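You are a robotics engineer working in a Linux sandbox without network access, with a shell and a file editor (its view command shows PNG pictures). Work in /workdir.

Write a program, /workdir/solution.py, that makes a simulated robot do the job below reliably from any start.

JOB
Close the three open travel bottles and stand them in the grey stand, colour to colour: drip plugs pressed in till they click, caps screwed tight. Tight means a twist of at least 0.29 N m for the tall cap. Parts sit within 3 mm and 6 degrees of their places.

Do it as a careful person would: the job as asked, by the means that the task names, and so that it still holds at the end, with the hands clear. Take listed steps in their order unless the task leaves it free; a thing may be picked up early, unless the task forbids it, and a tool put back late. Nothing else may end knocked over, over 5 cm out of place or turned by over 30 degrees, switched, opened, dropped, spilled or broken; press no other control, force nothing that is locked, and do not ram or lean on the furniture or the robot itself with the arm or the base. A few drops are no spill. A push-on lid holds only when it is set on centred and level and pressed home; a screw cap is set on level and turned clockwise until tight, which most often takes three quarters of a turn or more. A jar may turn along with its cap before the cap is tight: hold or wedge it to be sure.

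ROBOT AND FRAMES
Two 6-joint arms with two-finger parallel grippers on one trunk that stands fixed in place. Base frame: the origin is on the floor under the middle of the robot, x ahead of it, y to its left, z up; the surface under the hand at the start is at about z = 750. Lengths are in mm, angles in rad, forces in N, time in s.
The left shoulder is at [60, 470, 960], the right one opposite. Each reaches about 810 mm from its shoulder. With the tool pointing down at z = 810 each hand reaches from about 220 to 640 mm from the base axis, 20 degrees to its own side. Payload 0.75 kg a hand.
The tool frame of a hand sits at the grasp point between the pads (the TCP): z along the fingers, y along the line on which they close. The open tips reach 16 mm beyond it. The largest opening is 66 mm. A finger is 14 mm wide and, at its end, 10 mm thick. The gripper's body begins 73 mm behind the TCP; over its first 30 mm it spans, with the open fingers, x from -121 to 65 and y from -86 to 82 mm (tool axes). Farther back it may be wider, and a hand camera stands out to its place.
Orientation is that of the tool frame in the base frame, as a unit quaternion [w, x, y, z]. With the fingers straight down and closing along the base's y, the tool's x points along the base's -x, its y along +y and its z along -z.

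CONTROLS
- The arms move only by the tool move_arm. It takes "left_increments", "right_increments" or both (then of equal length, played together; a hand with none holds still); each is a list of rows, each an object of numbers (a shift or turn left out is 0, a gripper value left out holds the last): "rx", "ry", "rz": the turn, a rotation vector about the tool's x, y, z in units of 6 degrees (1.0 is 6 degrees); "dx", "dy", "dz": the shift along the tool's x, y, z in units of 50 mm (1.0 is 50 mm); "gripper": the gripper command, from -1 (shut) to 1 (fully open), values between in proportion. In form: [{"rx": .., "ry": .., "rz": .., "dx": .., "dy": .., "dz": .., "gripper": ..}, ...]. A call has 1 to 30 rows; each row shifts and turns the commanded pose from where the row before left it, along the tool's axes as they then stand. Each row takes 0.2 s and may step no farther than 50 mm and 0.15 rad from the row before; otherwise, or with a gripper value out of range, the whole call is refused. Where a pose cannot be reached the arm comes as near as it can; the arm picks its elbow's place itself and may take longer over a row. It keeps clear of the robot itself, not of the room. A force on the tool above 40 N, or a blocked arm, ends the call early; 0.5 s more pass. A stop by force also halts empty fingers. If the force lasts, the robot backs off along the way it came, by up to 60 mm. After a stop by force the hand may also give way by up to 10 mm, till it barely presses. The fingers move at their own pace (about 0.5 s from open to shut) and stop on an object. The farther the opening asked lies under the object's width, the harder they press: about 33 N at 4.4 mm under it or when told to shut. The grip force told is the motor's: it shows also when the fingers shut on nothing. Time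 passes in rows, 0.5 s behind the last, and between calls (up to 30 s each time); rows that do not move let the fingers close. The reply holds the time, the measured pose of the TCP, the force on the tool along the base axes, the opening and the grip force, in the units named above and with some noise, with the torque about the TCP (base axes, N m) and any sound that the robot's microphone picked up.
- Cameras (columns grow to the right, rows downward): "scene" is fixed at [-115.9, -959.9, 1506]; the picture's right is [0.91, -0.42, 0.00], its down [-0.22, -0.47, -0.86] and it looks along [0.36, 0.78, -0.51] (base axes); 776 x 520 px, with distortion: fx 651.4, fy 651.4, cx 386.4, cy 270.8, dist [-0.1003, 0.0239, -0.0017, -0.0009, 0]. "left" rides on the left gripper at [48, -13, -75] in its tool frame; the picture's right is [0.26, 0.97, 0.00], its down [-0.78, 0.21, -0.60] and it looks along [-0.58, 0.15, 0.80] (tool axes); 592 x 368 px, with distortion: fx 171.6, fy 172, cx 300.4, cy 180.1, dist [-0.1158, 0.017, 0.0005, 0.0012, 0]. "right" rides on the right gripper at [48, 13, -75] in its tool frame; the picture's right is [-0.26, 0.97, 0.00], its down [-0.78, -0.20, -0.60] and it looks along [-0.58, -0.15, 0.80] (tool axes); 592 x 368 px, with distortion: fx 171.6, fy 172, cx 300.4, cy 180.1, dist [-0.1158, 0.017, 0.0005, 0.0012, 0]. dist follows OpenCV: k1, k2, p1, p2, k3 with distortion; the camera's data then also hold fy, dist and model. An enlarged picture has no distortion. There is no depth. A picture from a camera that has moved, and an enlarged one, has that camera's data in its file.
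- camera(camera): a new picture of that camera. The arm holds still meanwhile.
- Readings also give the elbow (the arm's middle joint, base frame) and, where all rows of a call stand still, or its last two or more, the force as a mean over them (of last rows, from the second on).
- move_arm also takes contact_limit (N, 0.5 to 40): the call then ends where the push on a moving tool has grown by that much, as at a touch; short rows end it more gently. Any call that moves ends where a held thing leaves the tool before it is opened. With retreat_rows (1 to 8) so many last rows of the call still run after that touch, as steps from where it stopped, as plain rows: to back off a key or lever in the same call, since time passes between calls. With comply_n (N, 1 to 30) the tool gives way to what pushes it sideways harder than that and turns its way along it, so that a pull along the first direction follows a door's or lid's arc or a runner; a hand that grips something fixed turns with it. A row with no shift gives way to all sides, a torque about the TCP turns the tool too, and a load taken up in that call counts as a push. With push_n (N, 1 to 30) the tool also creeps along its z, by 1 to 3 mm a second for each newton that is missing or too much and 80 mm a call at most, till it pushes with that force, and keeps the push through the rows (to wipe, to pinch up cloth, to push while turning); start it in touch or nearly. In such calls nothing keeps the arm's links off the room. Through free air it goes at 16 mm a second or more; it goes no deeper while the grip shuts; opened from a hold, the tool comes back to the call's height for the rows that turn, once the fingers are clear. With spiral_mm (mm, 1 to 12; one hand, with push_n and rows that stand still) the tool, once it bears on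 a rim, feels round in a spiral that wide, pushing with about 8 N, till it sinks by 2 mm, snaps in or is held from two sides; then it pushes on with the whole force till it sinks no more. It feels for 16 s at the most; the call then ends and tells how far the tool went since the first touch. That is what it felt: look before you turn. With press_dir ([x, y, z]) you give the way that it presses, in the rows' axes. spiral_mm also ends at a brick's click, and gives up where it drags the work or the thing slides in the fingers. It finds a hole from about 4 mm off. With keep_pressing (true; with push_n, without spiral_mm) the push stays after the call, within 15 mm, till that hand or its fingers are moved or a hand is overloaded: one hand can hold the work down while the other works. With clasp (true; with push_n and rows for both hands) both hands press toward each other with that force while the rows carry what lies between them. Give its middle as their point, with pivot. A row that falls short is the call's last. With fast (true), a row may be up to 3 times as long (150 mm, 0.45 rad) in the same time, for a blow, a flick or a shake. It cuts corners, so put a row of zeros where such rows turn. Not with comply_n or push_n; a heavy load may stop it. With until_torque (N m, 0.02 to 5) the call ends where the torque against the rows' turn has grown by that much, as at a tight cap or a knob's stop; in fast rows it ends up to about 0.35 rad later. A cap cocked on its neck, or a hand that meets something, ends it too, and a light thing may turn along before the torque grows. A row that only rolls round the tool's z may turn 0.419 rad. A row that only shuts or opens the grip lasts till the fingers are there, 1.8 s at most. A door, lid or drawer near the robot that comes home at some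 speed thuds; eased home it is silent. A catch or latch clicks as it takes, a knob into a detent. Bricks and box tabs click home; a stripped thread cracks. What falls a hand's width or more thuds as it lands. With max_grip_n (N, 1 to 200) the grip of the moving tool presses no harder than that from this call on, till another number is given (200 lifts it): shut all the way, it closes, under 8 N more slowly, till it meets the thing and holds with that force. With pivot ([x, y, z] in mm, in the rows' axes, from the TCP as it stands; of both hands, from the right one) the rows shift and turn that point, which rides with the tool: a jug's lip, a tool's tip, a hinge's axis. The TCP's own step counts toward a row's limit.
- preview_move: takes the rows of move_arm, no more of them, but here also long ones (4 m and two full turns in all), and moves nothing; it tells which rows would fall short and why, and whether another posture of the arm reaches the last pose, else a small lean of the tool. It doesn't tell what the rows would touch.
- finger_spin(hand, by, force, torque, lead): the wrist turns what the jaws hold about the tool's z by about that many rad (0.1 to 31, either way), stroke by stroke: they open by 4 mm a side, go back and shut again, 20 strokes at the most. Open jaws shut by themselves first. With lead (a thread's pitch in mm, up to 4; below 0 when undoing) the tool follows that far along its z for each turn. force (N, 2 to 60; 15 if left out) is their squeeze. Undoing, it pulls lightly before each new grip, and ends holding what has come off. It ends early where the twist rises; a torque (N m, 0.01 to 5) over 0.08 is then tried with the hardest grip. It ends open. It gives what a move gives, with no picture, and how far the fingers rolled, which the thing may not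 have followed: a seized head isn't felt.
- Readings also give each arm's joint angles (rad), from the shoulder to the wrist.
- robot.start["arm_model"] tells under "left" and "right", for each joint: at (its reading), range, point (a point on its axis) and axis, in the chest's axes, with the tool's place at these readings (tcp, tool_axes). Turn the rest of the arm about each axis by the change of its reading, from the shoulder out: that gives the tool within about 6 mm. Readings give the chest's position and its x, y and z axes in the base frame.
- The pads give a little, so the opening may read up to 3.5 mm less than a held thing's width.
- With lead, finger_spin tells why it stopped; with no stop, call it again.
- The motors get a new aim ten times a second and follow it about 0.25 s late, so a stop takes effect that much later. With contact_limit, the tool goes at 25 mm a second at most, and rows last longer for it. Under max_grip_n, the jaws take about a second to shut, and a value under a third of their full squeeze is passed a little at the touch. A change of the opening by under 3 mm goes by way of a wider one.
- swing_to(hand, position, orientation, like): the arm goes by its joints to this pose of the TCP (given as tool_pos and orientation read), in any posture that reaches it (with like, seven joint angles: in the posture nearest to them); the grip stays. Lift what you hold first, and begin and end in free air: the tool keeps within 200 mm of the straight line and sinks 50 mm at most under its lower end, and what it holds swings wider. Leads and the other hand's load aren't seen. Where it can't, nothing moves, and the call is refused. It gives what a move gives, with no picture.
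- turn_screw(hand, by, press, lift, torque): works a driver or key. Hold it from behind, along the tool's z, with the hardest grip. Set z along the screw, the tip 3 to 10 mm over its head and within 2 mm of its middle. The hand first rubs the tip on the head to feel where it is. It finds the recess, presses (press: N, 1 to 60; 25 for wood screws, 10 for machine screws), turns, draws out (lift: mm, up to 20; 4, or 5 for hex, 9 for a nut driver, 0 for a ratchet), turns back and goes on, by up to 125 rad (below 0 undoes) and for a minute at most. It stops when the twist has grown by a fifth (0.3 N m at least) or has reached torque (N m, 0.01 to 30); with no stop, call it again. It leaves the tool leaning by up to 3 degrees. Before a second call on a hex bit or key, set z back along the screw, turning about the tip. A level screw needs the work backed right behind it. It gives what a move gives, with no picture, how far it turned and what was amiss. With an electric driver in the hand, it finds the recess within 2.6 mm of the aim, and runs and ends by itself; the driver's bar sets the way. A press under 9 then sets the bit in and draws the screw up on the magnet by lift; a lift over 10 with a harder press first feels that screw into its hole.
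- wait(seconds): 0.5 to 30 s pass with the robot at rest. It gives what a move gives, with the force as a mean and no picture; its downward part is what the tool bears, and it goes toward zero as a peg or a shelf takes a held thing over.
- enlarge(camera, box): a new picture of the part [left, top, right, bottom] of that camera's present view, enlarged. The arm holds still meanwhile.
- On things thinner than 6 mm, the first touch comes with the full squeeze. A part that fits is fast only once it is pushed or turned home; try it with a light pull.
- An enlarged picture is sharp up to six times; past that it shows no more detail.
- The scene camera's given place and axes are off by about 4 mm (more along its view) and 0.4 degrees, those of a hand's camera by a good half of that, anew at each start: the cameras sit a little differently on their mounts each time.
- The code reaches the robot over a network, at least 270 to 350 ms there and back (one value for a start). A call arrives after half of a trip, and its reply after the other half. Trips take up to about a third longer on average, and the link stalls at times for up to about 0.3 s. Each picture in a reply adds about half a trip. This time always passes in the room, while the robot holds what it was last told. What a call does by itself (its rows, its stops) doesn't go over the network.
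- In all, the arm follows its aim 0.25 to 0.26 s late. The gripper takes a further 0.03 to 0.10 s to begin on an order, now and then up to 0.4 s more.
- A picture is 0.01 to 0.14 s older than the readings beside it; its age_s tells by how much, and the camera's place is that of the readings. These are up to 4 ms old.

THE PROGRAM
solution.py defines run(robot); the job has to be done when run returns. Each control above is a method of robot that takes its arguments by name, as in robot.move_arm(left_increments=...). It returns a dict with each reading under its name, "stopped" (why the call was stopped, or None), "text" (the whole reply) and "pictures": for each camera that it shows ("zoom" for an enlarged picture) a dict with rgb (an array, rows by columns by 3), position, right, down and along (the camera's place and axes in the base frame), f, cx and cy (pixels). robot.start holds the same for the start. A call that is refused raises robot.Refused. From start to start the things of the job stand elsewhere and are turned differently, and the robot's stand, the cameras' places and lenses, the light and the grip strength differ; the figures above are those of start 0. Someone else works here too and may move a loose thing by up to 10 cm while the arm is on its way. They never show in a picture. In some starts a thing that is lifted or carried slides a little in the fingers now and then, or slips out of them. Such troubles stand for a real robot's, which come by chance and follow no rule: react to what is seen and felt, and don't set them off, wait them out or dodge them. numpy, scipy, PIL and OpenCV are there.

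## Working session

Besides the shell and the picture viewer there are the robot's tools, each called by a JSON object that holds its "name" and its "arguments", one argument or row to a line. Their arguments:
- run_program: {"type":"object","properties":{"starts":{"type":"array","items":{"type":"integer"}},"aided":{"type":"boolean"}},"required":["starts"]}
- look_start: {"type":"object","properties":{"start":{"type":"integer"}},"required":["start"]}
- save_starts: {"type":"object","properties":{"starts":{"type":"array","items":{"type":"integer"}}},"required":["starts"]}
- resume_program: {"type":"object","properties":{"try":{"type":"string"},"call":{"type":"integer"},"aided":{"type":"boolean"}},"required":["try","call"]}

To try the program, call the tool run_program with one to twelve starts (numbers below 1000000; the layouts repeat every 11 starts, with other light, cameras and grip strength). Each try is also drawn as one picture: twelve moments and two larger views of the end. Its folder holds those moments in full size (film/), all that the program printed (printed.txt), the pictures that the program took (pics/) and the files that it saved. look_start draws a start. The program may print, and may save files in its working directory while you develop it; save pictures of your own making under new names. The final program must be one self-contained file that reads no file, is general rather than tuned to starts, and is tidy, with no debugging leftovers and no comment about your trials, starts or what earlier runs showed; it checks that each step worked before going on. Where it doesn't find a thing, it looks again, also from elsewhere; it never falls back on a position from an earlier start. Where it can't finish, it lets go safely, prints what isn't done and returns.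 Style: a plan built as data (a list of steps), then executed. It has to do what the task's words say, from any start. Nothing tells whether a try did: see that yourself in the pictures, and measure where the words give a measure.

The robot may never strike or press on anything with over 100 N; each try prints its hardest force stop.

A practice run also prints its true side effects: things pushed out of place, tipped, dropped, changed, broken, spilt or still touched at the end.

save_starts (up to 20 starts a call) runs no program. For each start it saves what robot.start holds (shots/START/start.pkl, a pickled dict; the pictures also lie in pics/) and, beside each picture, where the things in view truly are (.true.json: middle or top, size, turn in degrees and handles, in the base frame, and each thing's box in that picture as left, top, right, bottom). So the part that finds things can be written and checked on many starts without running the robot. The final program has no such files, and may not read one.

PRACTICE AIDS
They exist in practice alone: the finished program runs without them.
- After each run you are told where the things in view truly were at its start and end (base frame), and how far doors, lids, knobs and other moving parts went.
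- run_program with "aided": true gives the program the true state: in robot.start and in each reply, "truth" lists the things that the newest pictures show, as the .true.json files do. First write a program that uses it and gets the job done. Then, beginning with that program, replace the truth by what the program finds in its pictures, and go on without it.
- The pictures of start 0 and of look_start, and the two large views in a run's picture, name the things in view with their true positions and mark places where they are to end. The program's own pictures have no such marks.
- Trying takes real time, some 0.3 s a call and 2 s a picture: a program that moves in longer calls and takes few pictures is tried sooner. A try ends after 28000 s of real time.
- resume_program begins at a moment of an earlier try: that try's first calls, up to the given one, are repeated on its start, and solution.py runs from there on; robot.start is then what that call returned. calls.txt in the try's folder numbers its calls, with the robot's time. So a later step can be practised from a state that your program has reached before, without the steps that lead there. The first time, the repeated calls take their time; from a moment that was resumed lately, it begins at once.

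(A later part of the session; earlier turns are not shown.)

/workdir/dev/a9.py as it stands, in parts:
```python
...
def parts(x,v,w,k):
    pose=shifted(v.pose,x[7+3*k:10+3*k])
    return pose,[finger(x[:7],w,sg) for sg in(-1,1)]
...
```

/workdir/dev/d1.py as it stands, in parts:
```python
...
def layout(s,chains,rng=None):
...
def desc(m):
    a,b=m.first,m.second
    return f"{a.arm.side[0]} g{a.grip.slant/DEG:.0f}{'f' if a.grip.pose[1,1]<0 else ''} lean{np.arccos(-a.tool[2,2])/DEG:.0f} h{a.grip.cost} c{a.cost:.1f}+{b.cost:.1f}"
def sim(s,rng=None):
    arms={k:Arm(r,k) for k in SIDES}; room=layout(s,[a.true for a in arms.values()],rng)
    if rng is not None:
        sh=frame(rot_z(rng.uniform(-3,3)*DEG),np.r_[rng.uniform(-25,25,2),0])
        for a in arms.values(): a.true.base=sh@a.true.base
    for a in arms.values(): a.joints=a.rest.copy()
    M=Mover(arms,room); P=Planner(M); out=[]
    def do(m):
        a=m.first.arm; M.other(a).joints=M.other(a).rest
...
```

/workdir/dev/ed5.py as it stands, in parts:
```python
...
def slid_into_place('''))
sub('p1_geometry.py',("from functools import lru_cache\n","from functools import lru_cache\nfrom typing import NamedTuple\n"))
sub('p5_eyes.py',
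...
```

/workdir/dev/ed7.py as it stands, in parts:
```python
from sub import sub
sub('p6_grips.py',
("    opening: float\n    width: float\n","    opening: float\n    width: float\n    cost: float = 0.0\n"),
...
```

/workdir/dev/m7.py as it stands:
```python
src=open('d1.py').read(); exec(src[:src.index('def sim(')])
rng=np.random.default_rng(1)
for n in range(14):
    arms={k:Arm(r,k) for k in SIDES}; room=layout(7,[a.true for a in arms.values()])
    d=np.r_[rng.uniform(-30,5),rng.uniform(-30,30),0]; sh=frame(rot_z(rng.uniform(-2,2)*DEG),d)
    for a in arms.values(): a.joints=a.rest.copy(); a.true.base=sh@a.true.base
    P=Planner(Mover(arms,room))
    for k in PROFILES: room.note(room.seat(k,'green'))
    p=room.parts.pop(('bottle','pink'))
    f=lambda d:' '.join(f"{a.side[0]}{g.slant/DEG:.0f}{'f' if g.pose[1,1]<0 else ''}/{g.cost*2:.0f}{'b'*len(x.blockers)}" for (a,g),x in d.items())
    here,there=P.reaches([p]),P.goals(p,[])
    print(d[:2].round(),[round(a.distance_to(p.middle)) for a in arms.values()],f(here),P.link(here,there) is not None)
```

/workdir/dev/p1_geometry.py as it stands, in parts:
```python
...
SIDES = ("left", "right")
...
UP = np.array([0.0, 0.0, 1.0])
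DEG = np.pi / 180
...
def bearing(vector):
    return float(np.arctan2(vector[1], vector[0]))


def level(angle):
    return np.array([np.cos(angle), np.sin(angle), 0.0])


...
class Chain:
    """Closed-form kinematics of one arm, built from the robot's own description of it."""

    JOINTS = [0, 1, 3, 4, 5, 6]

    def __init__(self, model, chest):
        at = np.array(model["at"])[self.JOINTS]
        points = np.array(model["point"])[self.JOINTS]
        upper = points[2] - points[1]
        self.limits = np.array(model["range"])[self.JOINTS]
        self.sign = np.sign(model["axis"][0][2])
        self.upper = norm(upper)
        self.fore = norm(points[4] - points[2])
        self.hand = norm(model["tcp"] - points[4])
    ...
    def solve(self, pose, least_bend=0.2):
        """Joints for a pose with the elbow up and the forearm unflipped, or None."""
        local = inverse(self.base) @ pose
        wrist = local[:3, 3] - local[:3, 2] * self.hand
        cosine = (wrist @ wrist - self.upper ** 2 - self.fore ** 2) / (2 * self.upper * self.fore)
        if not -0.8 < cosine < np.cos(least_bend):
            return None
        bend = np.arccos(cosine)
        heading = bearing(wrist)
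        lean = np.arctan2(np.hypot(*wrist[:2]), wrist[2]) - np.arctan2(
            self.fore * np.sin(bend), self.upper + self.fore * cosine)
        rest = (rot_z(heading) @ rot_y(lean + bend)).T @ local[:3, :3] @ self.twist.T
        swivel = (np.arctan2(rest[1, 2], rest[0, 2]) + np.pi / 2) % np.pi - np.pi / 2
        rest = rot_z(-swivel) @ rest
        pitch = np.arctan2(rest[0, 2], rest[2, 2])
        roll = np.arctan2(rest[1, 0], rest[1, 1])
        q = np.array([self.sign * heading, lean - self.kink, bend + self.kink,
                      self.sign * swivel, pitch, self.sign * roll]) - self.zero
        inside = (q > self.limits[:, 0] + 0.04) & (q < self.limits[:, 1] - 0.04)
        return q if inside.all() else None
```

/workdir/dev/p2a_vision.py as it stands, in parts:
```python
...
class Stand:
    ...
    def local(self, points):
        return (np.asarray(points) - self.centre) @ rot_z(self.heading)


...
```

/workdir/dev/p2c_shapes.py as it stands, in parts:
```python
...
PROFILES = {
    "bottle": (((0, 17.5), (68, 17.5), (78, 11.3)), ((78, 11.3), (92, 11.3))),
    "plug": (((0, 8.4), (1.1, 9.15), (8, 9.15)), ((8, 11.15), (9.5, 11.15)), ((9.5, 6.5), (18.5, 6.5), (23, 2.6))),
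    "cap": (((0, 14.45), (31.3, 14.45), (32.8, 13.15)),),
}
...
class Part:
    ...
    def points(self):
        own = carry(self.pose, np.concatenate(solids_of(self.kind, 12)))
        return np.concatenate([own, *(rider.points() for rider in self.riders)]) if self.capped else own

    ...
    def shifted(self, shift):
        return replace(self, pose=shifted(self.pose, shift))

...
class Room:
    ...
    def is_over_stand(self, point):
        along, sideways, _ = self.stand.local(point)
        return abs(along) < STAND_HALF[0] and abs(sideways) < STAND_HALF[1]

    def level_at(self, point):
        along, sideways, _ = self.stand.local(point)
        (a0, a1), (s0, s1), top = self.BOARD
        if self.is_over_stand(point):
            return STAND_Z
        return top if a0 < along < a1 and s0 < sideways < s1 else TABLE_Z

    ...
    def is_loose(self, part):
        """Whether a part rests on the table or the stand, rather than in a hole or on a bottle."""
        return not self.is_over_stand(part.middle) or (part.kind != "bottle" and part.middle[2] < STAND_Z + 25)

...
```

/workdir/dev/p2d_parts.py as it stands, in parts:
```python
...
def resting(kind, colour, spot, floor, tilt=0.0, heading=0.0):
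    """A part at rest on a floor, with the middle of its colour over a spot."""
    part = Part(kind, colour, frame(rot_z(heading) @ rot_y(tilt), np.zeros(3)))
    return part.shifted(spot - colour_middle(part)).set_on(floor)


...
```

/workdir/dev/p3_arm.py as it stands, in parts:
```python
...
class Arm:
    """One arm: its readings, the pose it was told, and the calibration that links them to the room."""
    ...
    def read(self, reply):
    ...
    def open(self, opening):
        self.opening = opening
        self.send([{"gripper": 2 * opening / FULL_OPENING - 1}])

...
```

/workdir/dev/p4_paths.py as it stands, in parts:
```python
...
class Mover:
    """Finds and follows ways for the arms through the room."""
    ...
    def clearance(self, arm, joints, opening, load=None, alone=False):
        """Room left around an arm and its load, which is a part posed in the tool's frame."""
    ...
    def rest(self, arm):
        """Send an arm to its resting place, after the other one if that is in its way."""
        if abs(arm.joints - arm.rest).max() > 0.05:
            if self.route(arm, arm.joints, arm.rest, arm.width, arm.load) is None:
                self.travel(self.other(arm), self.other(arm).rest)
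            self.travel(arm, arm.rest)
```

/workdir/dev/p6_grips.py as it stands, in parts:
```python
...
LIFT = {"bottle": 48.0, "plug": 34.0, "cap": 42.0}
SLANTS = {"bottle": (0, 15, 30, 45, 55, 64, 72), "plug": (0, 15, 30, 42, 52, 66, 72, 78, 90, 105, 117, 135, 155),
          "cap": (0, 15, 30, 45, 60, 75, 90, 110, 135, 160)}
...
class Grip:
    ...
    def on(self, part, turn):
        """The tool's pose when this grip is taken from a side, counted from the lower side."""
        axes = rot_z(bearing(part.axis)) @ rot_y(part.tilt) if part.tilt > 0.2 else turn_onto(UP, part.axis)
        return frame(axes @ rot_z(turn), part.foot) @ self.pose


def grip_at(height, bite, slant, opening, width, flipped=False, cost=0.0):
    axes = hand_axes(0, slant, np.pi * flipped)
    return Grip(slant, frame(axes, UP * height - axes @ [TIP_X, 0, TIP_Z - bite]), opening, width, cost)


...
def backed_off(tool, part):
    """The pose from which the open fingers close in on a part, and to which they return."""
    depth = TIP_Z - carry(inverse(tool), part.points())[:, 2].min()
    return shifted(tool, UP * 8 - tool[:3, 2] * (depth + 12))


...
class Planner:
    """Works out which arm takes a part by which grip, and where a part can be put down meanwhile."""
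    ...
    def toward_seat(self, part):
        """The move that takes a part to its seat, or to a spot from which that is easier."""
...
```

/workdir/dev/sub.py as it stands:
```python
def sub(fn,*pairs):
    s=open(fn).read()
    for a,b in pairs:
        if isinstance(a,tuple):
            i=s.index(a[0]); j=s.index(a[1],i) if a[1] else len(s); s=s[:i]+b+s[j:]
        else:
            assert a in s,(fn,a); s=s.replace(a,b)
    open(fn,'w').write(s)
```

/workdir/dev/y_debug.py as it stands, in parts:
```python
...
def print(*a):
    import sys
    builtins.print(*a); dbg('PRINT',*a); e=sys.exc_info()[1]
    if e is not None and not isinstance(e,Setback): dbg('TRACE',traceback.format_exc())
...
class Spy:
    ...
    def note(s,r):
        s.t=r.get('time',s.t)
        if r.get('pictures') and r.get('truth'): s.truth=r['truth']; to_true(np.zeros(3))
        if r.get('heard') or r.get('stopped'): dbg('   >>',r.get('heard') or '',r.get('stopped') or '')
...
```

```bash
cd /workdir/dev; cat > m8.py <<'E'
src=open('d1.py').read(); exec(src[:src.index('def sim(')])
arms={k:Arm(r,k) for k in SIDES}; a=arms['left']; c=a.true; print(c.limits.T,c.kink)
c.limits=c.limits+[-1,1]
for D in (746,760,775,790):
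    p=resting('bottle','pink',np.r_[(c.shoulder+level(-38*DEG)*D)[:2],800],750)
    for deg in (55,64,72,76):
        g=grip_at(57,8+5*np.sin(deg*DEG),deg*DEG,52,34)
        t=g.on(p,(-38)*DEG); print(D,deg,[None if q is None else q[[1,2,4]].round(3).tolist() for q in [c.solve(x,0.05) for x in (shifted(t,UP*48),backed_off(t,p),t)]])
E
python3 m8.py; grep -h "zero" ../runs/020*/debug.txt | sed 's/.*zero//; s/mount.*//' | head -8
```

```text
[[-3.05 -1.82  0.03 -3.05 -1.83 -3.05]
 [ 3.05  1.22  3.11  3.05  2.2   3.05]] 0.19596574214628099
746 55 [[1.063, 0.775, 0.343], [0.888, 1.16, 0.133], [1.15, 0.766, 0.265]]
746 64 [[1.029, 0.941, 0.054], [0.902, 1.272, -0.15], [1.128, 0.912, -0.016]]
746 72 [[1.036, 1.023, -0.175], [0.949, 1.314, -0.378], [1.145, 0.977, -0.237]]
746 76 [[1.05, 1.046, -0.281], [0.981, 1.318, -0.484], [1.163, 0.991, -0.339]]
760 55 [[1.16, 0.582, 0.44], [0.94, 1.055, 0.186], [1.247, 0.568, 0.367]]
760 64 [[1.098, 0.801, 0.125], [0.947, 1.178, -0.101], [1.198, 0.767, 0.06]]
760 72 [[1.096, 0.9, -0.11], [0.99, 1.225, -0.329], [1.205, 0.847, -0.167]]
760 76 [[1.107, 0.927, -0.219], [1.02, 1.229, -0.434], [1.221, 0.864, -0.271]]
775 55 [None, [1.004, 0.928, 0.25], None]
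775 64 [[1.195, 0.604, 0.226], [1.0, 1.068, -0.043], [1.301, 0.552, 0.172]]
775 72 [[1.174, 0.738, -0.027], [1.038, 1.12, -0.273], [1.289, 0.67, -0.074]]
775 76 [[1.18, 0.773, -0.139], [1.067, 1.125, -0.378], [1.301, 0.695, -0.18]]
790 55 [None, [1.08, 0.773, 0.328], None]
790 64 [None, [1.061, 0.942, 0.022], None]
790 72 [[1.288, 0.504, 0.093], [1.093, 1.003, -0.21], [1.437, 0.363, 0.084]]
790 76 [[1.283, 0.562, -0.03], [1.121, 1.009, -0.315], [1.43, 0.425, -0.04]]
 [  1.3   6.7 -11.3 -48.6  -4.   14.9] 
 [ -2.7   0.7   3.9  72.5  20.6 -36.8] 
 [  1.5   3.7  -8.8 -19.5  25.2  30.4] 
 [-0.9  1.6  1.3 -1.4 -3.5 -3.5] 
 [ -3.8   9.6   0.1  12.6 -14.3  49.4] 
 [  2.1   2.4   1.8  37.5 -13.3   7.8] 
 [ -5.7   8.9 -12.1  -6.3 -10.4 -41.2] 
 [  6.8   1.6  -0.  -24.6 -21.3  54.2] 
```

```bash
cd /workdir/dev; python3 - <<'E'
from sub import sub
sub('p1_geometry.py',("    JOINTS = [0, 1, 3, 4, 5, 6]\n","    JOINTS = [0, 1, 3, 4, 5, 6]\n    MARGINS = np.array([0.04, 0.015, 0.04, 0.04, 0.04, 0.04])\n"),
("(q > self.limits[:, 0] + 0.04) & (q < self.limits[:, 1] - 0.04)","(q > self.limits[:, 0] + self.MARGINS) & (q < self.limits[:, 1] - self.MARGINS)"))
sub('p6_grips.py',('"bottle": (0, 15, 30, 45, 55, 64, 72),','"bottle": (0, 15, 30, 45, 55, 64, 70, 74),'))
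E
python3 m7.py | cut -c1-100; cat > m9.py <<'E'
src=open('d1.py').read(); exec(src[:src.index('def sim(')])
rng=np.random.default_rng(1)
for n in range(12):
    s=[1,4,6,10][n%4]; arms={k:Arm(r,k) for k in SIDES}; room=layout(s,[a.true for a in arms.values()])
    for a in arms.values(): a.joints=a.rest.copy()
    P=Planner(Mover(arms,room)); c='green' if s<5 else 'blue'
    for k in PROFILES: room.parts.pop((k,c))
    for _ in range(99):
        spot=room.stand.centre+[rng.uniform(-100,150),rng.uniform(-100,100),0]
        p=replace(resting('bottle',c,spot,room.level_at(spot),np.pi/2,rng.uniform(0,7)),capped=True)
        if room.clearance(p.points()+UP*6)>3 and not room.is_over_stand(spot): break
    room.note(p); t0=time.time()
    try: m=P.toward_seat(p); o=desc(m)+str([str(b) for b in m.blockers])+str(room.is_loose(m.second.part))
    except Setback as e: o=e
    print(s,room.stand.local(p.middle)[:2].round(),round(bearing(p.axis)/DEG),o,round(time.time()-t0))
E
python3 m9.py
```

```text
[-12.  27.] [762, 759]  False
[  3. -11.] [734, 763] l45/1 l45/1 l55/0 l55/1 l55/1 l64/0 l70/1 l70/1 l74/1 l74/1 True
[-1. -5.] [745, 759] l55/0 l55/1 l55/1 l70/1 l70/1 l74/1 l74/1 True
[-29.  15.] [779, 769]  False
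[-18.  17.] [766, 766]  False
[-14. -22.] [741, 784] l55/0 l55/1 l55/1 l64/1 l70/1 l70/1 l74/1 l74/1 True
[-23. -14.] [763, 776]  False
[-20.  -1.] [775, 759] r70/1 False
[ 4. 13.] [753, 744] l55/1 l70/1 l70/1 l74/1 l74/1 r55/0 r55/1 r55/1 r70/1 r70/1 True
[-20. -20.] [764, 772]  False
[-12. -23.] [745, 777] l55/0 l55/1 l55/1 l70/1 l70/1 l74/1 l74/1 True
[-3.  7.] [764, 742] r55/0 r55/1 r55/1 r70/1 r70/1 True
[-29.   2.] [769, 779]  False
[-28.   8.] [783, 763]  False
1 [ -38. -140.] 170 r g55 lean35 h0.0 c0.3+0.0[]False 3
4 [ -16. -109.] -140 r g64 lean26 h0.0 c0.6+0.0[]False 2
6 [  47. -143.] -143 l g64 lean26 h0.0 c0.3+0.0[]False 2
10 [67. 63.] -86 no grip brings the blue bottle to its place 13
1 [-60. -94.] -38 r g64 lean26 h0.0 c0.2+0.0[]False 2
4 [  76. -119.] -171 r g55 lean35 h0.0 c0.5+0.3[]False 1
6 [ 64. -81.] 113 l g74f lean16 h0.0 c5.1+0.1['the pink bottle']True 9
10 [ -69. -144.] -167 l g55 lean35 h0.0 c5.3+0.0['the green bottle']False 14
1 [ -13. -126.] -124 r g64f lean26 h0.65 c0.7+1.0[]False 2
4 [  80. -107.] -95 r g64f lean26 h0.65 c2.3+1.4[]False 15
6 [ -86. -105.] -29 no grip brings the blue bottle to its place 13
10 [  28. -114.] -35 no grip brings the blue bottle to its place 12
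```

```bash
cd /workdir/dev; wc -l p*.py y_debug.py z_trouble.py; cat build.sh; ls ../runs | tail -5
```

```text
   195 p1_geometry.py
   227 p2a_vision.py
    75 p2b_outline.py
   293 p2c_shapes.py
   264 p2d_parts.py
   303 p3_arm.py
   139 p4_paths.py
   321 p5_eyes.py
   304 p6_grips.py
   302 p7_handling.py
   190 p8_job.py
   120 y_debug.py
    37 z_trouble.py
  2770 total
#!/bin/bash
cd /workdir/dev; cat p[0-9]*.py "$@" > ../solution.py; python3 -m py_compile ../solution.py && wc -l ../solution.py
020_start74
020_start75
020_start76
021_start71
022_start71
```

```bash
cd /workdir/dev; cat p7_handling.py
```

```text
# ---------------------------------------------------------------- handling the parts

SEARCH_OFFSETS = [np.zeros(3)] * 3 + list(circle(6)[[0, 2, 4, 1, 3, 5]] * 1.2)
PRESS_FORCES = (6, 10, 14, 18, 23, 28)
THREAD_PITCH = 3.0
MOST_SLIDE = 9.0
NOZZLE_RISE = (19.0, 32.0)
TIGHT_TWIST, FIRM_TWIST, WRIST_DRAG = 0.40, 0.34, 0.07


class Handler:
    """Picks parts up, puts them in their places, presses and turns them."""

    def __init__(self, eyes):
        self.eyes, self.room, self.mover = eyes, eyes.room, eyes.mover
        self.planner = Planner(self.mover)

    @contextmanager
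    def trying(self, *reaches):
        """Count a setback against these grips, so that the next attempt leans toward others."""
        try:
            yield
        except Exception:
            self.planner.failures.update((reach.arm, reach.grip, reach.part.key) for reach in reaches)
            raise

    # taking and letting go

    def close_in(self, reach):
        """Shut the fingers on a part, guided by a look from before it and another from around it."""
        arm, part, tool = reach.arm, reach.part, reach.tool
        self.mover.travel(arm, arm.solve(backed_off(tool, part)), reach.grip.opening)
        seen = self.eyes.confirm(arm, part)
        if norm(seen.middle - part.middle) > 8 or angle_between(seen.axis, part.axis) > 20 * DEG:
            raise Setback(f"{part} has been moved")
        part, tool = seen, aligned(tool, part, seen)
        arm.retreat = backed_off(tool, part)
        if norm(gap(arm.pose, arm.retreat)[:3]) > 4:
            arm.go(arm.retreat, 60)
        arm.go(blend(tool, arm.retreat, 0.2), 60)
        seen = self.eyes.confirm(arm, part, 3, 0.02)
        if norm(seen.middle - part.middle) > 5:
            raise Setback(f"{part} has been moved")
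        part, tool = seen, aligned(tool, part, seen)
        arm.inch(blend(tool, backed_off(tool, part), 0.09), PADS)
        arm.inch(tool, PADS, 0)
        if norm(carry(arm.pose, PADS) - carry(tool, PADS)) > 6:
            raise Setback(f"the fingers do not get to {part}")
        self.grasp(arm, reach.grip, part)
        return part

    def grasp(self, arm, grip, part):
        arm.shut()
        if abs(arm.width - grip.width) > 2.5:
            raise Setback(f"the fingers did not close on {part}")

    def pick(self, reach):
        arm = reach.arm
        self.mover.rest(self.mover.other(arm))
        part = self.close_in(reach)
        held = part.moved(inverse(arm.pose))
        square = frame(turn_onto(held.axis, held.axis * [1, 0, 1]) @ held.pose[:3, :3], held.foot * [1, 0, 1])
        arm.load, arm.origin = replace(held, pose=square), replace(reach, part=part, tool=arm.pose)
        self.room.forget(part)

    def lift(self, arm):
        """Raise the load; one that sinks in the fingers on the way is stood down again for a fresh grip."""
        start = arm.pose
        arm.go(shifted(start, UP * LIFT[arm.load.kind]), 70)
        self.check_hold(arm)
        if arm.width < arm.origin.grip.width - 4:
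            self.set_back(arm, start, LIFT[arm.load.kind] - 4)
        if arm.load.kind == "bottle":
            slide = self.measure_slide(arm)
            if slide > MOST_SLIDE and self.room.is_loose(arm.origin.part):
                self.set_back(arm, start, slide + 5)
            self.make_up_for(arm, slide)
        arm.retreat = None

    def set_back(self, arm, start, first_height):
        """Lower a load that has slid, straight down till it stands where it was taken from."""
        arm.go(shifted(start, UP * first_height), 60)
        for height in np.arange(first_height - 4, -6, -4):
            arm.inch(shifted(start, UP * height), PADS, 0)
            if arm.is_borne(shifted(start, UP * height)):
                break
        arm.load = arm.origin.part.moved(inverse(arm.pose))
        raise Setback(f"{arm.load} has slid in the fingers")

    def check_hold(self, arm):
        if not arm.holds_load():
            raise Setback(f"{arm.load} has slipped out of the fingers")

    def measure_slide(self, arm):
        """Look at the load and tell how far it has sunk in the fingers since the last look."""
        self.check_hold(arm)
        height = arm.carried.middle[2]
        self.eyes.check_load(arm)
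        return height - arm.carried.middle[2]

    def make_up_for(self, arm, slide):
        if slide > 5:
            arm.go(shifted(arm.pose, UP * slide), 60)

    def let_go(self, arm):
        """Open the fingers, draw them back, and tell where their load was left."""
        left = arm.load and arm.carried
        arm.relax()
        arm.open(arm.opening)
        if left:
            arm.load, arm.retreat = None, backed_off(arm.pose, left)
            self.room.note(left)
        if arm.retreat is not None:
            back, arm.retreat = arm.retreat, None
            arm.go(back, 60)
        return left

    def bring_to(self, arm, pose):
        self.mover.travel(arm, arm.solve(shifted(pose, UP * arm.slide_at(pose))))
        self.make_up_for(arm, self.measure_slide(arm))

    def put_down(self, reach):
        """Set the load on the table; it is straightened only if that leaves the hand room."""
        arm = reach.arm
        self.bring_to(arm, reach.above)
        held, skin = arm.load.moved(reach.tool), Hand(arm.side, reach.grip.opening).skin
        tool = aligned(reach.tool, held, reach.part)
        before, after = (self.room.fixed_clearance(carry(pose, skin)) for pose in (reach.tool, tool))
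        if after < min(before, LEAST_GAP) - 1:
            sunk = reach.part.points()[:, 2].min() - held.points()[:, 2].min()
            tool = shifted(reach.tool, UP * max(0, sunk))
        arm.go(shifted(tool, UP * 14), 60)
        arm.retreat = shifted(tool, UP * LIFT[held.kind])
        arm.go(shifted(tool, UP * 5), 30)
        arm.go(shifted(tool, -UP * 1.5), 20, 0)
        return self.eyes.confirm(arm, self.room.at_rest(self.let_go(arm).righted()), 6, 0.1)

    def make_room(self, plan, depth=0):
        """Plan a move, setting aside the loose parts that are in its way."""
        for _ in range(4):
            move = plan()
            if not move.blockers:
                return move
            if depth > 1:
                break
            key, keep_clear = move.blockers[0].key, np.r_[move.first.points, move.second.points]
            self.carry_out(self.make_room(lambda: self.planner.aside(self.room.parts[key], keep_clear), depth + 1))
        raise Setback("other parts stay in the way")

    def carry_out(self, move):
        """Take a part along a move; on the table it is let go, in its seat it stays held."""
        with self.trying(move.first):
            self.pick(move.first)
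            self.lift(move.first.arm)
            self.deliver(move.second)

    def deliver(self, reach):
        (self.put_down if self.room.is_loose(reach.part) else self.insert)(reach)

    def bring(self, kind, colour):
        """Take a part to its seat, with stops on the table if need be; gives the arm, still holding it."""
        for _ in range(6):
            move = self.make_room(lambda: self.planner.toward_seat(self.room.parts[kind, colour]))
            self.carry_out(move)
            if move.first.arm.load:
                return move.first.arm
        raise Setback(f"the {colour} {kind} does not get to its place")

    # fitting

    def lookout(self, reach):
        """A pose above a seat from which the camera sees the neck past the fingers and the load."""
        arm, seat = reach.arm, reach.part
        if seat.kind == "bottle":
            return reach.above
        mouth = seat.foot + UP * SEAT_DEPTH[seat.kind]

        def merit(pose):
            sightline = unit(carry(pose, arm.mount[:3, 3]) - mouth)
            return (self.eyes.plain_share(arm, pose, mouth + circle(24) * 14) + 0.5 * sightline[2]
                    - norm(gap(pose, reach.above)[:3]) / 150)

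        above = arm.solve(reach.above)
        poses = [shifted(reach.above, way * far) for far in (0, 18, 30, 42) for way in circle(12 if far else 1)]
        for pose in sorted(poses, key=merit, reverse=True):
            joints = arm.true.solve(pose, 0.2)
            if steady([above, joints], 0.5) and self.mover.clearance(arm, joints, arm.width, arm.load) > 8:
                return pose
        return reach.above

    def line_up(self, arm, tool):
        """Come down to just above a seat's rim in small steps, till the load's foot is over its middle.

        Tells whether the load got there without meeting anything.
        """
        rim, foot = shifted(tool, UP * SEAT_DEPTH[arm.load.kind]), arm.load.foot
        for _ in range(3):
            for height, speed in ((25, 80), (14, 40), (10, None), (6.5, None), (3, None)):
                pose = shifted(rim, UP * height)
                arm.go(pose, speed) if speed else arm.inch(pose, foot)
                if arm.is_borne(pose):
                    return False
            if norm((arm.carried.foot - carry(tool, foot))[:2]) < 0.6:
                break
        return True

    def sink(self, arm, tool):
        """Lower the load step by step till something bears it."""
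        arm.heard = ""
        for height in np.arange(SEAT_DEPTH[arm.load.kind] - 1.5, -9, -4.5):
            arm.inch(shifted(tool, UP * height), arm.load.foot, 0)
            if arm.carried.rise > height + 4 or arm.carried.rise < -4.5:
                break

    def insert(self, reach):
        """Fit the load into its seat, looking again and aiming a little aside each time it catches."""
        arm, kind = reach.arm, reach.part.kind
        for offset in SEARCH_OFFSETS:
            self.bring_to(arm, self.lookout(reach))
            seat = self.eyes.find_seat(arm, *reach.part.key)
            tool = aligned(reach.tool, arm.load.moved(reach.tool), seat.shifted(offset))
            lined_up = self.line_up(arm, tool)
            self.check_hold(arm)
            if lined_up:
                arm.retreat = backed_off(tool, seat)
                self.sink(arm, tool)
                if kind == "plug" and arm.carried.rise > -4.5:
                    self.press(arm)
                if arm.heard_click() or abs(arm.carried.rise) < 4.5:
                    return
            rise = arm.carried.rise
            arm.go(shifted(tool, UP * (max(rise, SEAT_DEPTH[kind]) + 9)), 40)
            if kind == "plug" and lined_up and self.eyes.is_lifted(arm, self.room.seat("bottle", seat.colour)):
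                return self.sink(arm, tool)
            arm.go(shifted(tool, UP * max(LIFT[kind], rise + 20)), 60)
            arm.retreat = None
            if kind == "cap" and NOZZLE_RISE[0] < rise < NOZZLE_RISE[1]:
                self.room.note(self.put_down(arm.origin).turned_over())
                raise Setback(f"{seat} has its opening at the other end")
        raise Setback(f"{arm.load} keeps catching on the rim")

    def press(self, arm):
        """Push the held plug down harder and harder till it clicks, but only lightly on the rim."""
        joints = arm.solve(shifted(arm.pose, -UP * 1.5))
        for force in PRESS_FORCES:
            on_rim = arm.carried.rise > SEAT_DEPTH["plug"] - 1.5
            if arm.heard_click() or arm.carried.rise < -4.5 or (on_rim and force > 10):
                break
            arm.follow([joints] * 2, 0, force)

    def press_again(self, plug):
        """Take hold of a plug that is already in the neck and press it; gives the arm, still holding it."""
        reach = self.planner.regrip(plug)
        with self.trying(reach):
            self.pick(reach)
        arm = reach.arm
        arm.heard = ""
        if arm.carried.tilt > 3 * DEG:
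            arm.go(aligned(arm.pose, arm.carried, self.room.seat(*plug.key).shifted(UP * arm.carried.rise)), 20, 0)
        self.press(arm)
        return arm

    # screwing

    def screw(self, move):
        """Turn the cap stroke by stroke till both hands feel it tight."""
        holder, worker = move.first.arm, move.second.arm
        self.mover.rest(worker)
        self.close_in(move.first)
        cap = self.close_in(move.second)
        start = aligned(move.second.tool, move.second.part, cap.stood_up())
        holder.read(worker.reply)
        slack, turned, firm = holder.moment[2], 0.0, 0.0

        def joints(angle, total):
            drop = np.clip(cap.rise + THREAD_DEPTH, 0, THREAD_PITCH * total / (2 * np.pi))
            spin = frame(rot_z(-angle), cap.middle - UP * drop) @ frame(np.eye(3), -cap.middle)
            return worker.solve(spin @ start)

        twist = 0.0
        while turned < 5 * np.pi:
            angle = 0.0
            while angle < move.sweep - 0.01:
                step = min(move.sweep - angle, (7.5 if twist > 0.1 else 15) * DEG)
                worker.follow([joints(angle + share, turned + share) for share in (step / 2, step)], 0, 3)
                holder.read(worker.reply)
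                angle, turned = angle + step, turned + step
                twist = min(worker.moment[2] - WRIST_DRAG, slack - holder.moment[2] + WRIST_DRAG * 2)
                firm += step * (twist > FIRM_TWIST)
                if twist > TIGHT_TWIST or firm > 45 * DEG:
                    return turned
            worker.relax()
            worker.open(worker.opening)
            backs = np.linspace(angle, 0, round(angle / (7.5 * DEG)) + 1)[1:]
            worker.follow([joints(back, turned) for back in backs])
            regrip = worker.true.pose(joints(0, turned))
            if norm(gap(worker.pose, regrip)[:3]) > 1.2:
                worker.inch(regrip, PADS)
            self.grasp(worker, move.second.grip, cap)
        raise Setback(f"{cap} does not get tight")
```

```bash
cd /workdir/dev; cat p8_job.py
```

```text
# ---------------------------------------------------------------- the job

@dataclass(frozen=True)
class Step:
    action: str
    subject: str
    words: str
    tidies_up: bool = False

    def __str__(self):
        return self.words.format(self.subject)


PREPARATION = [Step("find_stand", "", "find the stand"),
               *(Step("calibrate", side, "tie the {} hand and its camera to the stand") for side in SIDES),
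               Step("find_parts", "", "find the bottles, plugs and caps")]
CLOSING = (("stand_bottle", "stand the {} bottle in its hole"),
           ("press_plug", "press the {} drip plug in till it clicks"),
           ("set_cap", "set the {} cap on its bottle"),
           ("screw_cap", "screw the {} cap tight"))
FARTHEST_HOLD = 722.0
ATTEMPTS = 10


class Job:
    """The steps of the job. Each checks its result and may be begun again after a setback."""

    def __init__(self, robot):
        self.robot = robot
        self.arms = {side: Arm(robot, side) for side in SIDES}
        self.eyes = Eyes(robot, self.arms)
        self.room = self.handler = None
        self.tight = set()
        self.setbacks = (Setback, robot.Refused, ArithmeticError, LookupError, ValueError, cv2.error)

    def closing_plan(self):
        """Bottle by bottle toward the farther arm, which holds each from the side that is still free."""
        holder = max(self.arms.values(), key=lambda arm: arm.distance_to(self.room.stand.centre))
        order = sorted(COLOURS, key=lambda colour: -holder.distance_to(self.room.stand.hole(colour)))
        plan = [Step(action, colour, words) for colour in order for action, words in CLOSING]
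        if holder.distance_to(self.room.stand.hole(order[0])) > FARTHEST_HOLD:
            plan.insert(len(CLOSING), Step("move_home", order[0], "move the {} bottle to its own hole", True))
            plan.insert(0, Step("borrow_hole", order[0], "use the middle hole for closing the {} bottle"))
        return plan

    def execute(self, plan):
        """Do the steps in turn and give those left undone; a failure ends the work on its bottle."""
        undone = []
        for step in plan:
            blocked = any(failed.subject not in COLOURS or failed.subject == step.subject for failed in undone)
            if (blocked and not step.tidies_up) or not self.attempt(step):
                undone.append(step)
        return undone

    def attempt(self, step):
        for _ in range(ATTEMPTS):
            try:
                if any(arm.load for arm in self.arms.values()):
                    raise Setback("a hand is not free")
                getattr(self, step.action)(step.subject)
                return True
            except self.setbacks as reason:
                print(f"Setback while trying to {step}: {reason}")
                self.free_hands()
        return False

    def free_hands(self):
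        """Put back what is still held, open the fingers and draw the hands away, the upper one first."""
        for elsewhere in (False, True, True) if self.handler else ():
            try:
                for arm in sorted(self.arms.values(), key=lambda arm: -arm.pose[2, 3]):
                    self.free_hand(arm, elsewhere)
                for arm in sorted(self.arms.values(), key=lambda arm: -arm.pose[2, 3]):
                    self.eyes.mover.rest(arm)
                return
            except self.setbacks as reason:
                print(f"Setback while freeing the hands: {reason}")

    def free_hand(self, arm, elsewhere):
        arm.read(self.robot.wait(seconds=0.5))
        if arm.load and not arm.holds_load():
            arm.load, arm.retreat = None, shifted(arm.pose, UP * 50)
        if arm.load and arm.retreat is None:
            reach = self.handler.planner.parking(arm) if elsewhere else arm.origin
            (self.handler.deliver if arm.load.kind == "bottle" else self.handler.put_down)(reach)
        if arm.load or arm.retreat is not None:
            self.handler.let_go(arm)

    # preparation

    def find_stand(self, _):
        self.eyes.find_stand()
        self.room, self.handler = self.eyes.room, Handler(self.eyes)

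    def calibrate(self, side):
        self.eyes.calibrate(self.arms[side])

    def find_parts(self, _):
        self.eyes.search(itertools.product(PROFILES, COLOURS))

    # closing a bottle

    def locate(self, kind, colour):
        if (kind, colour) not in self.room.parts:
            self.eyes.search([(kind, colour)])
        if (kind, colour) not in self.room.parts:
            raise Setback(f"the {colour} {kind} is not in sight")
        return self.room.parts[kind, colour]

    def fetch(self, kind, colour):
        self.eyes.review()
        self.locate(kind, colour)
        return self.handler.bring(kind, colour)

    def leave_seated(self, arm):
        left = self.handler.let_go(arm)
        if not self.room.is_seated(self.eyes.confirm(arm, left, 3, 0.03)):
            raise Setback(f"{left} does not sit in its place")

    def stand_bottle(self, colour):
        bottle = self.locate("bottle", colour)
        if not self.room.is_seated(bottle):
            self.room.note(replace(bottle, capped=colour in self.tight))
            fitted = ["plug"] * (colour in self.room.plugged) + ["cap"] * (colour in self.tight)
            for kind in fitted:
                self.room.parts.pop((kind, colour), None)
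            self.leave_seated(self.fetch("bottle", colour))
            for kind in fitted:
                self.room.note(self.room.seat(kind, colour))

    def borrow_hole(self, colour):
        """Where one arm cannot get to a hole, its bottle is closed in the middle one."""
        self.room.borrowed[colour] = COLOURS[1]

    def move_home(self, colour):
        self.room.borrowed.clear()
        self.stand_bottle(colour)

    def press_plug(self, colour):
        self.stand_bottle(colour)
        if colour in self.room.plugged:
            return
        plug = self.locate("plug", colour)
        in_neck = self.room.is_in_neck(plug)
        arm = self.handler.press_again(plug) if in_neck else self.fetch("plug", colour)
        if arm.heard_click():
            self.room.plugged.add(colour)
        self.leave_seated(arm)
        if colour not in self.room.plugged and not in_neck:
            raise Setback(f"{plug} did not click")
        self.room.plugged.add(colour)

    def set_cap(self, colour):
        if not self.room.is_seated(self.locate("cap", colour)):
            self.press_plug(colour)
            if not self.room.is_seated(self.locate("plug", colour)):
                self.room.plugged.discard(colour)
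                raise Setback(f"the {colour} plug is not home")
            self.leave_seated(self.fetch("cap", colour))

    def screw_cap(self, colour):
        self.stand_bottle(colour)
        self.set_cap(colour)
        self.eyes.review()
        handler, parts = self.handler, self.room.parts
        move = handler.make_room(lambda: handler.planner.screwing(parts["bottle", colour], parts["cap", colour]))
        with handler.trying(move.first, move.second):
            handler.screw(move)
        self.tight.add(colour)
        for arm in (move.second.arm, move.first.arm):
            handler.let_go(arm)
        cap = self.eyes.confirm(move.second.arm, parts["cap", colour].shifted(-UP * 2), 4, 0.03)
        if not self.room.is_in_line(cap) or cap.rise > -THREAD_DEPTH / 2:
            raise Setback(f"{cap} has not gone down square")
        for kind in ("bottle", "plug"):
            seat = self.room.seat(kind, colour)
            self.room.note(seat.shifted((cap.middle - seat.middle) * [1, 1, 0]))


def run(robot):
    job = Job(robot)
    undone = job.execute(PREPARATION)
    undone = undone + [Step("", "", "close the bottles")] if undone else job.execute(job.closing_plan())
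    job.free_hands()
    for step in undone:
        print(f"Not done: {step}")
    if not undone:
        print("All three bottles are closed and stand in their holes.")
```

```bash
cd /workdir/dev; ./build.sh y_debug.py; cat y_debug.py | head -130
```

```text
2733 ../solution.py


import pickle, time, traceback, functools, builtins
np.set_printoptions(suppress=True,precision=1,linewidth=250)
LOG=[]; G={}; _F=open('debug.txt','w')
def dbg(*a): builtins.print(f"[{G['robot'].n} {G['robot'].t:.0f}]",*a,file=_F,flush=True)
def print(*a):
    import sys
    builtins.print(*a); dbg('PRINT',*a); e=sys.exc_info()[1]
    if e is not None and not isinstance(e,Setback): dbg('TRACE',traceback.format_exc())
_init=View.__init__
def _vi(self,picture):
    _init(self,picture); self.raw=picture['rgb']; self.call=G['robot'].n
View.__init__=_vi
def pack(view):
    return dict(jpg=cv2.imencode('.jpg',np.ascontiguousarray(view.raw),[1,95,cv2.IMWRITE_JPEG_SAMPLING_FACTOR,cv2.IMWRITE_JPEG_SAMPLING_FACTOR_444])[1],focal=view.focal,middle=view.middle,dist=view.dist,told=view.told,pose=view.pose,tool=view.tool,call=view.call)
def packs(sights): return [dict(view=pack(s.view),covers=s.covers,drift=s.drift) for s in sights]
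def save(): pickle.dump(LOG,open('log.pkl','wb'))
class Spy:
    def __init__(s,r): s.r=r; s.start=r.start; s.Refused=r.Refused; s.n=0; s.t=0; s.truth=r.start.get('truth',[])
    def note(s,r):
        s.t=r.get('time',s.t)
        if r.get('pictures') and r.get('truth'): s.truth=r['truth']; to_true(np.zeros(3))
        if r.get('heard') or r.get('stopped'): dbg('   >>',r.get('heard') or '',r.get('stopped') or '')
    def __getattr__(s,k):
        f=getattr(s.r,k)
        def g(**kw):
            s.n+=1
            try: r=f(**kw)
            except s.Refused as e: s.n-=1; dbg('   >> REFUSED',k,e,{a:np.round(b,2) for a,b in kw.items() if a in('like','position')},[a.joints.round(2).tolist() for a in G['job'].arms.values()]); raise
            s.note(r); return r
        return g
def truth_of(part):
    ts=[t for t in G['robot'].truth if (part.colour+'-banded' if part.kind=='bottle' else 'drip plug' if part.kind=='plug' else 'tall cap') in t['name']]
    return min(ts,key=lambda t:norm(t['centre']-to_true(part.middle))) if ts else None
def to_true(p):
    t=[t for t in G['robot'].truth if t['name']=='bottle stand']
    if t and 'stand' not in G: G['stand']=np.array(t[0]['centre'][:2]+[STAND_Z],float)
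    if 'stand' not in G or G.get('job') is None or G['job'].room is None: return p
    return G['stand']+rot_z(np.pi/2)@G['job'].room.stand.local(p)
def versus(part):
    t=truth_of(part); s=f'{part} at {part.middle} tilt {part.tilt/DEG:.1f} az {bearing(part.axis)/DEG:.0f}'
    return s if t is None else s+f" | err {to_true(part.middle)-t['centre']} tilt {t['tilt']} yaw {t['yaw']:.0f}"
def pk(p): return None if p is None else (p.kind,p.colour,p.pose)
def around(owner,name):
    def deco(f):
        old=getattr(owner,name); setattr(owner,name,lambda *a,**k:f(old,*a,**k))
    return deco
_rec=recognise
def recognise(kinds,colour,spot,floor,sights):
    find=_rec(kinds,colour,spot,floor,sights); score,part,sights=find
    dbg(f'  rec {spot} {score:.2f} n={len(sights)}',versus(part))
    LOG.append(dict(tag='rec',kinds=kinds,colour=colour,spot=spot,floor=floor,sights=packs(sights),pose=part.pose,kind=part.kind,score=score,truth=truth_of(part),mid=to_true(part.middle)))
    return find
@around(Eyes,'overview')
def _(old,self):
    o=old(self); LOG.append(dict(tag='overview',sights=packs([s for s,a in o]),stand=(self.room.stand.centre,self.room.stand.heading),parts=[pk(p) for p in self.room.parts.values()])); return o
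@around(Eyes,'search')
def _(old,self,wanted):
    wanted=list(wanted); dbg('SEARCH',wanted if len(wanted)<9 else 'all'); old(self,wanted)
    for k in wanted: dbg('   found',versus(self.room.parts[k]) if k in self.room.parts else f'NOT {k}')
@around(Eyes,'calibrate')
def _(old,self,arm):
    old(self,arm)
    dbg(arm.side,'n',len(arm.sightings),'zero',arm.true.zero*1000,'mount',gap(arm.told_mount,arm.mount)[:3],'err',np.array([norm(carry(arm.true.pose(j)@arm.mount@inverse(p),c)-c) for j,p,c,w in arm.sightings]))
@around(Eyes,'fit_from')
def _(old,self,arm,part,*a,**k):
    seen,sight=old(self,arm,part,*a,**k)
    dbg(f'  fit {arm.side[0]} {sight.share:.2f}',f'NONE {versus(part)}' if seen is None else f'd {seen.middle-part.middle} {versus(seen)}')
    LOG.append(dict(tag='fit',side=arm.side,sight=packs([sight])[0],prior=pk(part),seen=pk(seen),share=sight.share,truth=truth_of(seen or part),mid=to_true((seen or part).middle),width=arm.width))
    return seen,sight
_fp=fit_part
def fit_part(part,sights,*a,**k):
    r=_fp(part,sights,*a,**k); G.setdefault('fits',[]).append(sights[0].share); G['sight']=sights[0]; return r
@around(Eyes,'check_load')
def _(old,self,arm):
    before=arm.load; G['fits']=[]; old(self,arm); v=G['sight'].view
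    dbg(f'  load {max(G["fits"]):.2f}/{len(G["fits"])} dfoot {arm.load.foot-before.foot} dtilt {angle_between(arm.load.axis,before.axis)/DEG:.1f} w {arm.width}',versus(arm.load.moved(v.tool)))
    LOG.append(dict(tag='load',side=arm.side,sight=packs([G['sight']])[0],prior=pk(before.moved(v.tool)),seen=pk(arm.load.moved(v.tool)),share=max(G['fits']),truth=truth_of(arm.load.moved(v.tool)),mid=to_true(arm.load.moved(v.tool).middle),width=arm.width))
@around(Eyes,'find_seat')
def _(old,self,arm,*a):
    s=old(self,arm,*a); dbg('  seat',s.foot,'stand',self.room.stand.centre[:2],round(self.room.stand.heading/DEG,1)); return s
@around(Arm,'follow')
def _(old,self,path,learn=0.5,push=0.0):
    try: return old(self,path,learn,push)
    finally:
        e=gap(self.true.pose(path[-1]),self.pose); r=self.reply; o='left' if self.side=='right' else 'right'
        LOG.append(dict(tag='follow',side=self.side,call=G['robot'].n,target=path[-1],joints=self.joints,aim=self.aim,way=self.way.copy(),trim=self.trim,n=len(path),learn=learn,push=push,err=e))
        if G.get('verbose'): dbg(f'      go {self.side[0]} n{len(path)} z {self.pose[2,3]:.1f} e {e[:3]} {e[3:]/DEG} F {self.force}'+(f' push {push} M {self.moment[2]:.2f} other {r[o+"_moment"][2]:.2f} Fo {r[o+"_wrist_force"]}' if push else ''))
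@around(Arm,'shut')
def _(old,self):
    old(self); dbg('    shut',self.side[0],self.width,self.reply[self.side+'_gripper_force'])
for _n in ('close_in','line_up','sink','press','screw','let_go','put_down'):
    @around(Handler,_n)
    def _(old,self,*a,_n=_n):
        v=G.get('verbose'); G['verbose']=True; dbg('  go ',_n)
        try:
            r=old(self,*a)
            if _n=='screw': dbg('   screw ->',round(r/DEG))
            if _n in('line_up','sink','press'): dbg('  ',_n,'-> rise',round(a[0].carried.rise,1),'F',a[0].force,'off',(a[0].carried.foot-carry(a[1],a[0].load.foot))[:2] if len(a)>1 else '')
            return r
        finally: G['verbose']=v
for _n in ('toward_seat','aside','screwing'):
    @around(Planner,_n)
    def _(old,self,*a,_n=_n):
        m=old(self,*a); f,s=m.first,m.second
        dbg(f"PLAN {_n} {f.part} {f.arm.side} g{f.grip.slant/DEG:.0f}{'f' if f.grip.pose[1,1]<0 else ''} h{f.grip.cost} lean {np.arccos(-f.tool[2,2])/DEG:.0f} hd {bearing(f.tool[:3,2])/DEG:.0f} c {f.cost:.1f}+{s.cost:.1f} to {s.part.foot} g{s.grip.slant/DEG:.0f} sweep {m.sweep/DEG:.0f}",[str(b) for b in m.blockers]); return m
@around(Job,'attempt')
def _(old,self,step):
    G['job']=self; dbg('STEP',step); r=old(self,step); save(); return r
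_run=run
def run(robot):
    robot=G['robot']=Spy(robot)
    try: _run(robot)
    except Exception as e: print('CRASH',repr(e))
    finally: save()
@around(Arm,'swing')
def _(old,self,joints):
    n=self.rows_played; d=abs(joints-self.joints).max(); r=old(self,joints)
    dbg('     swing',self.side[0],'ok' if r else 'REFUSED',n,f'd {d:.2f}',self.pose[:3,3],self.load or ''); return r
```

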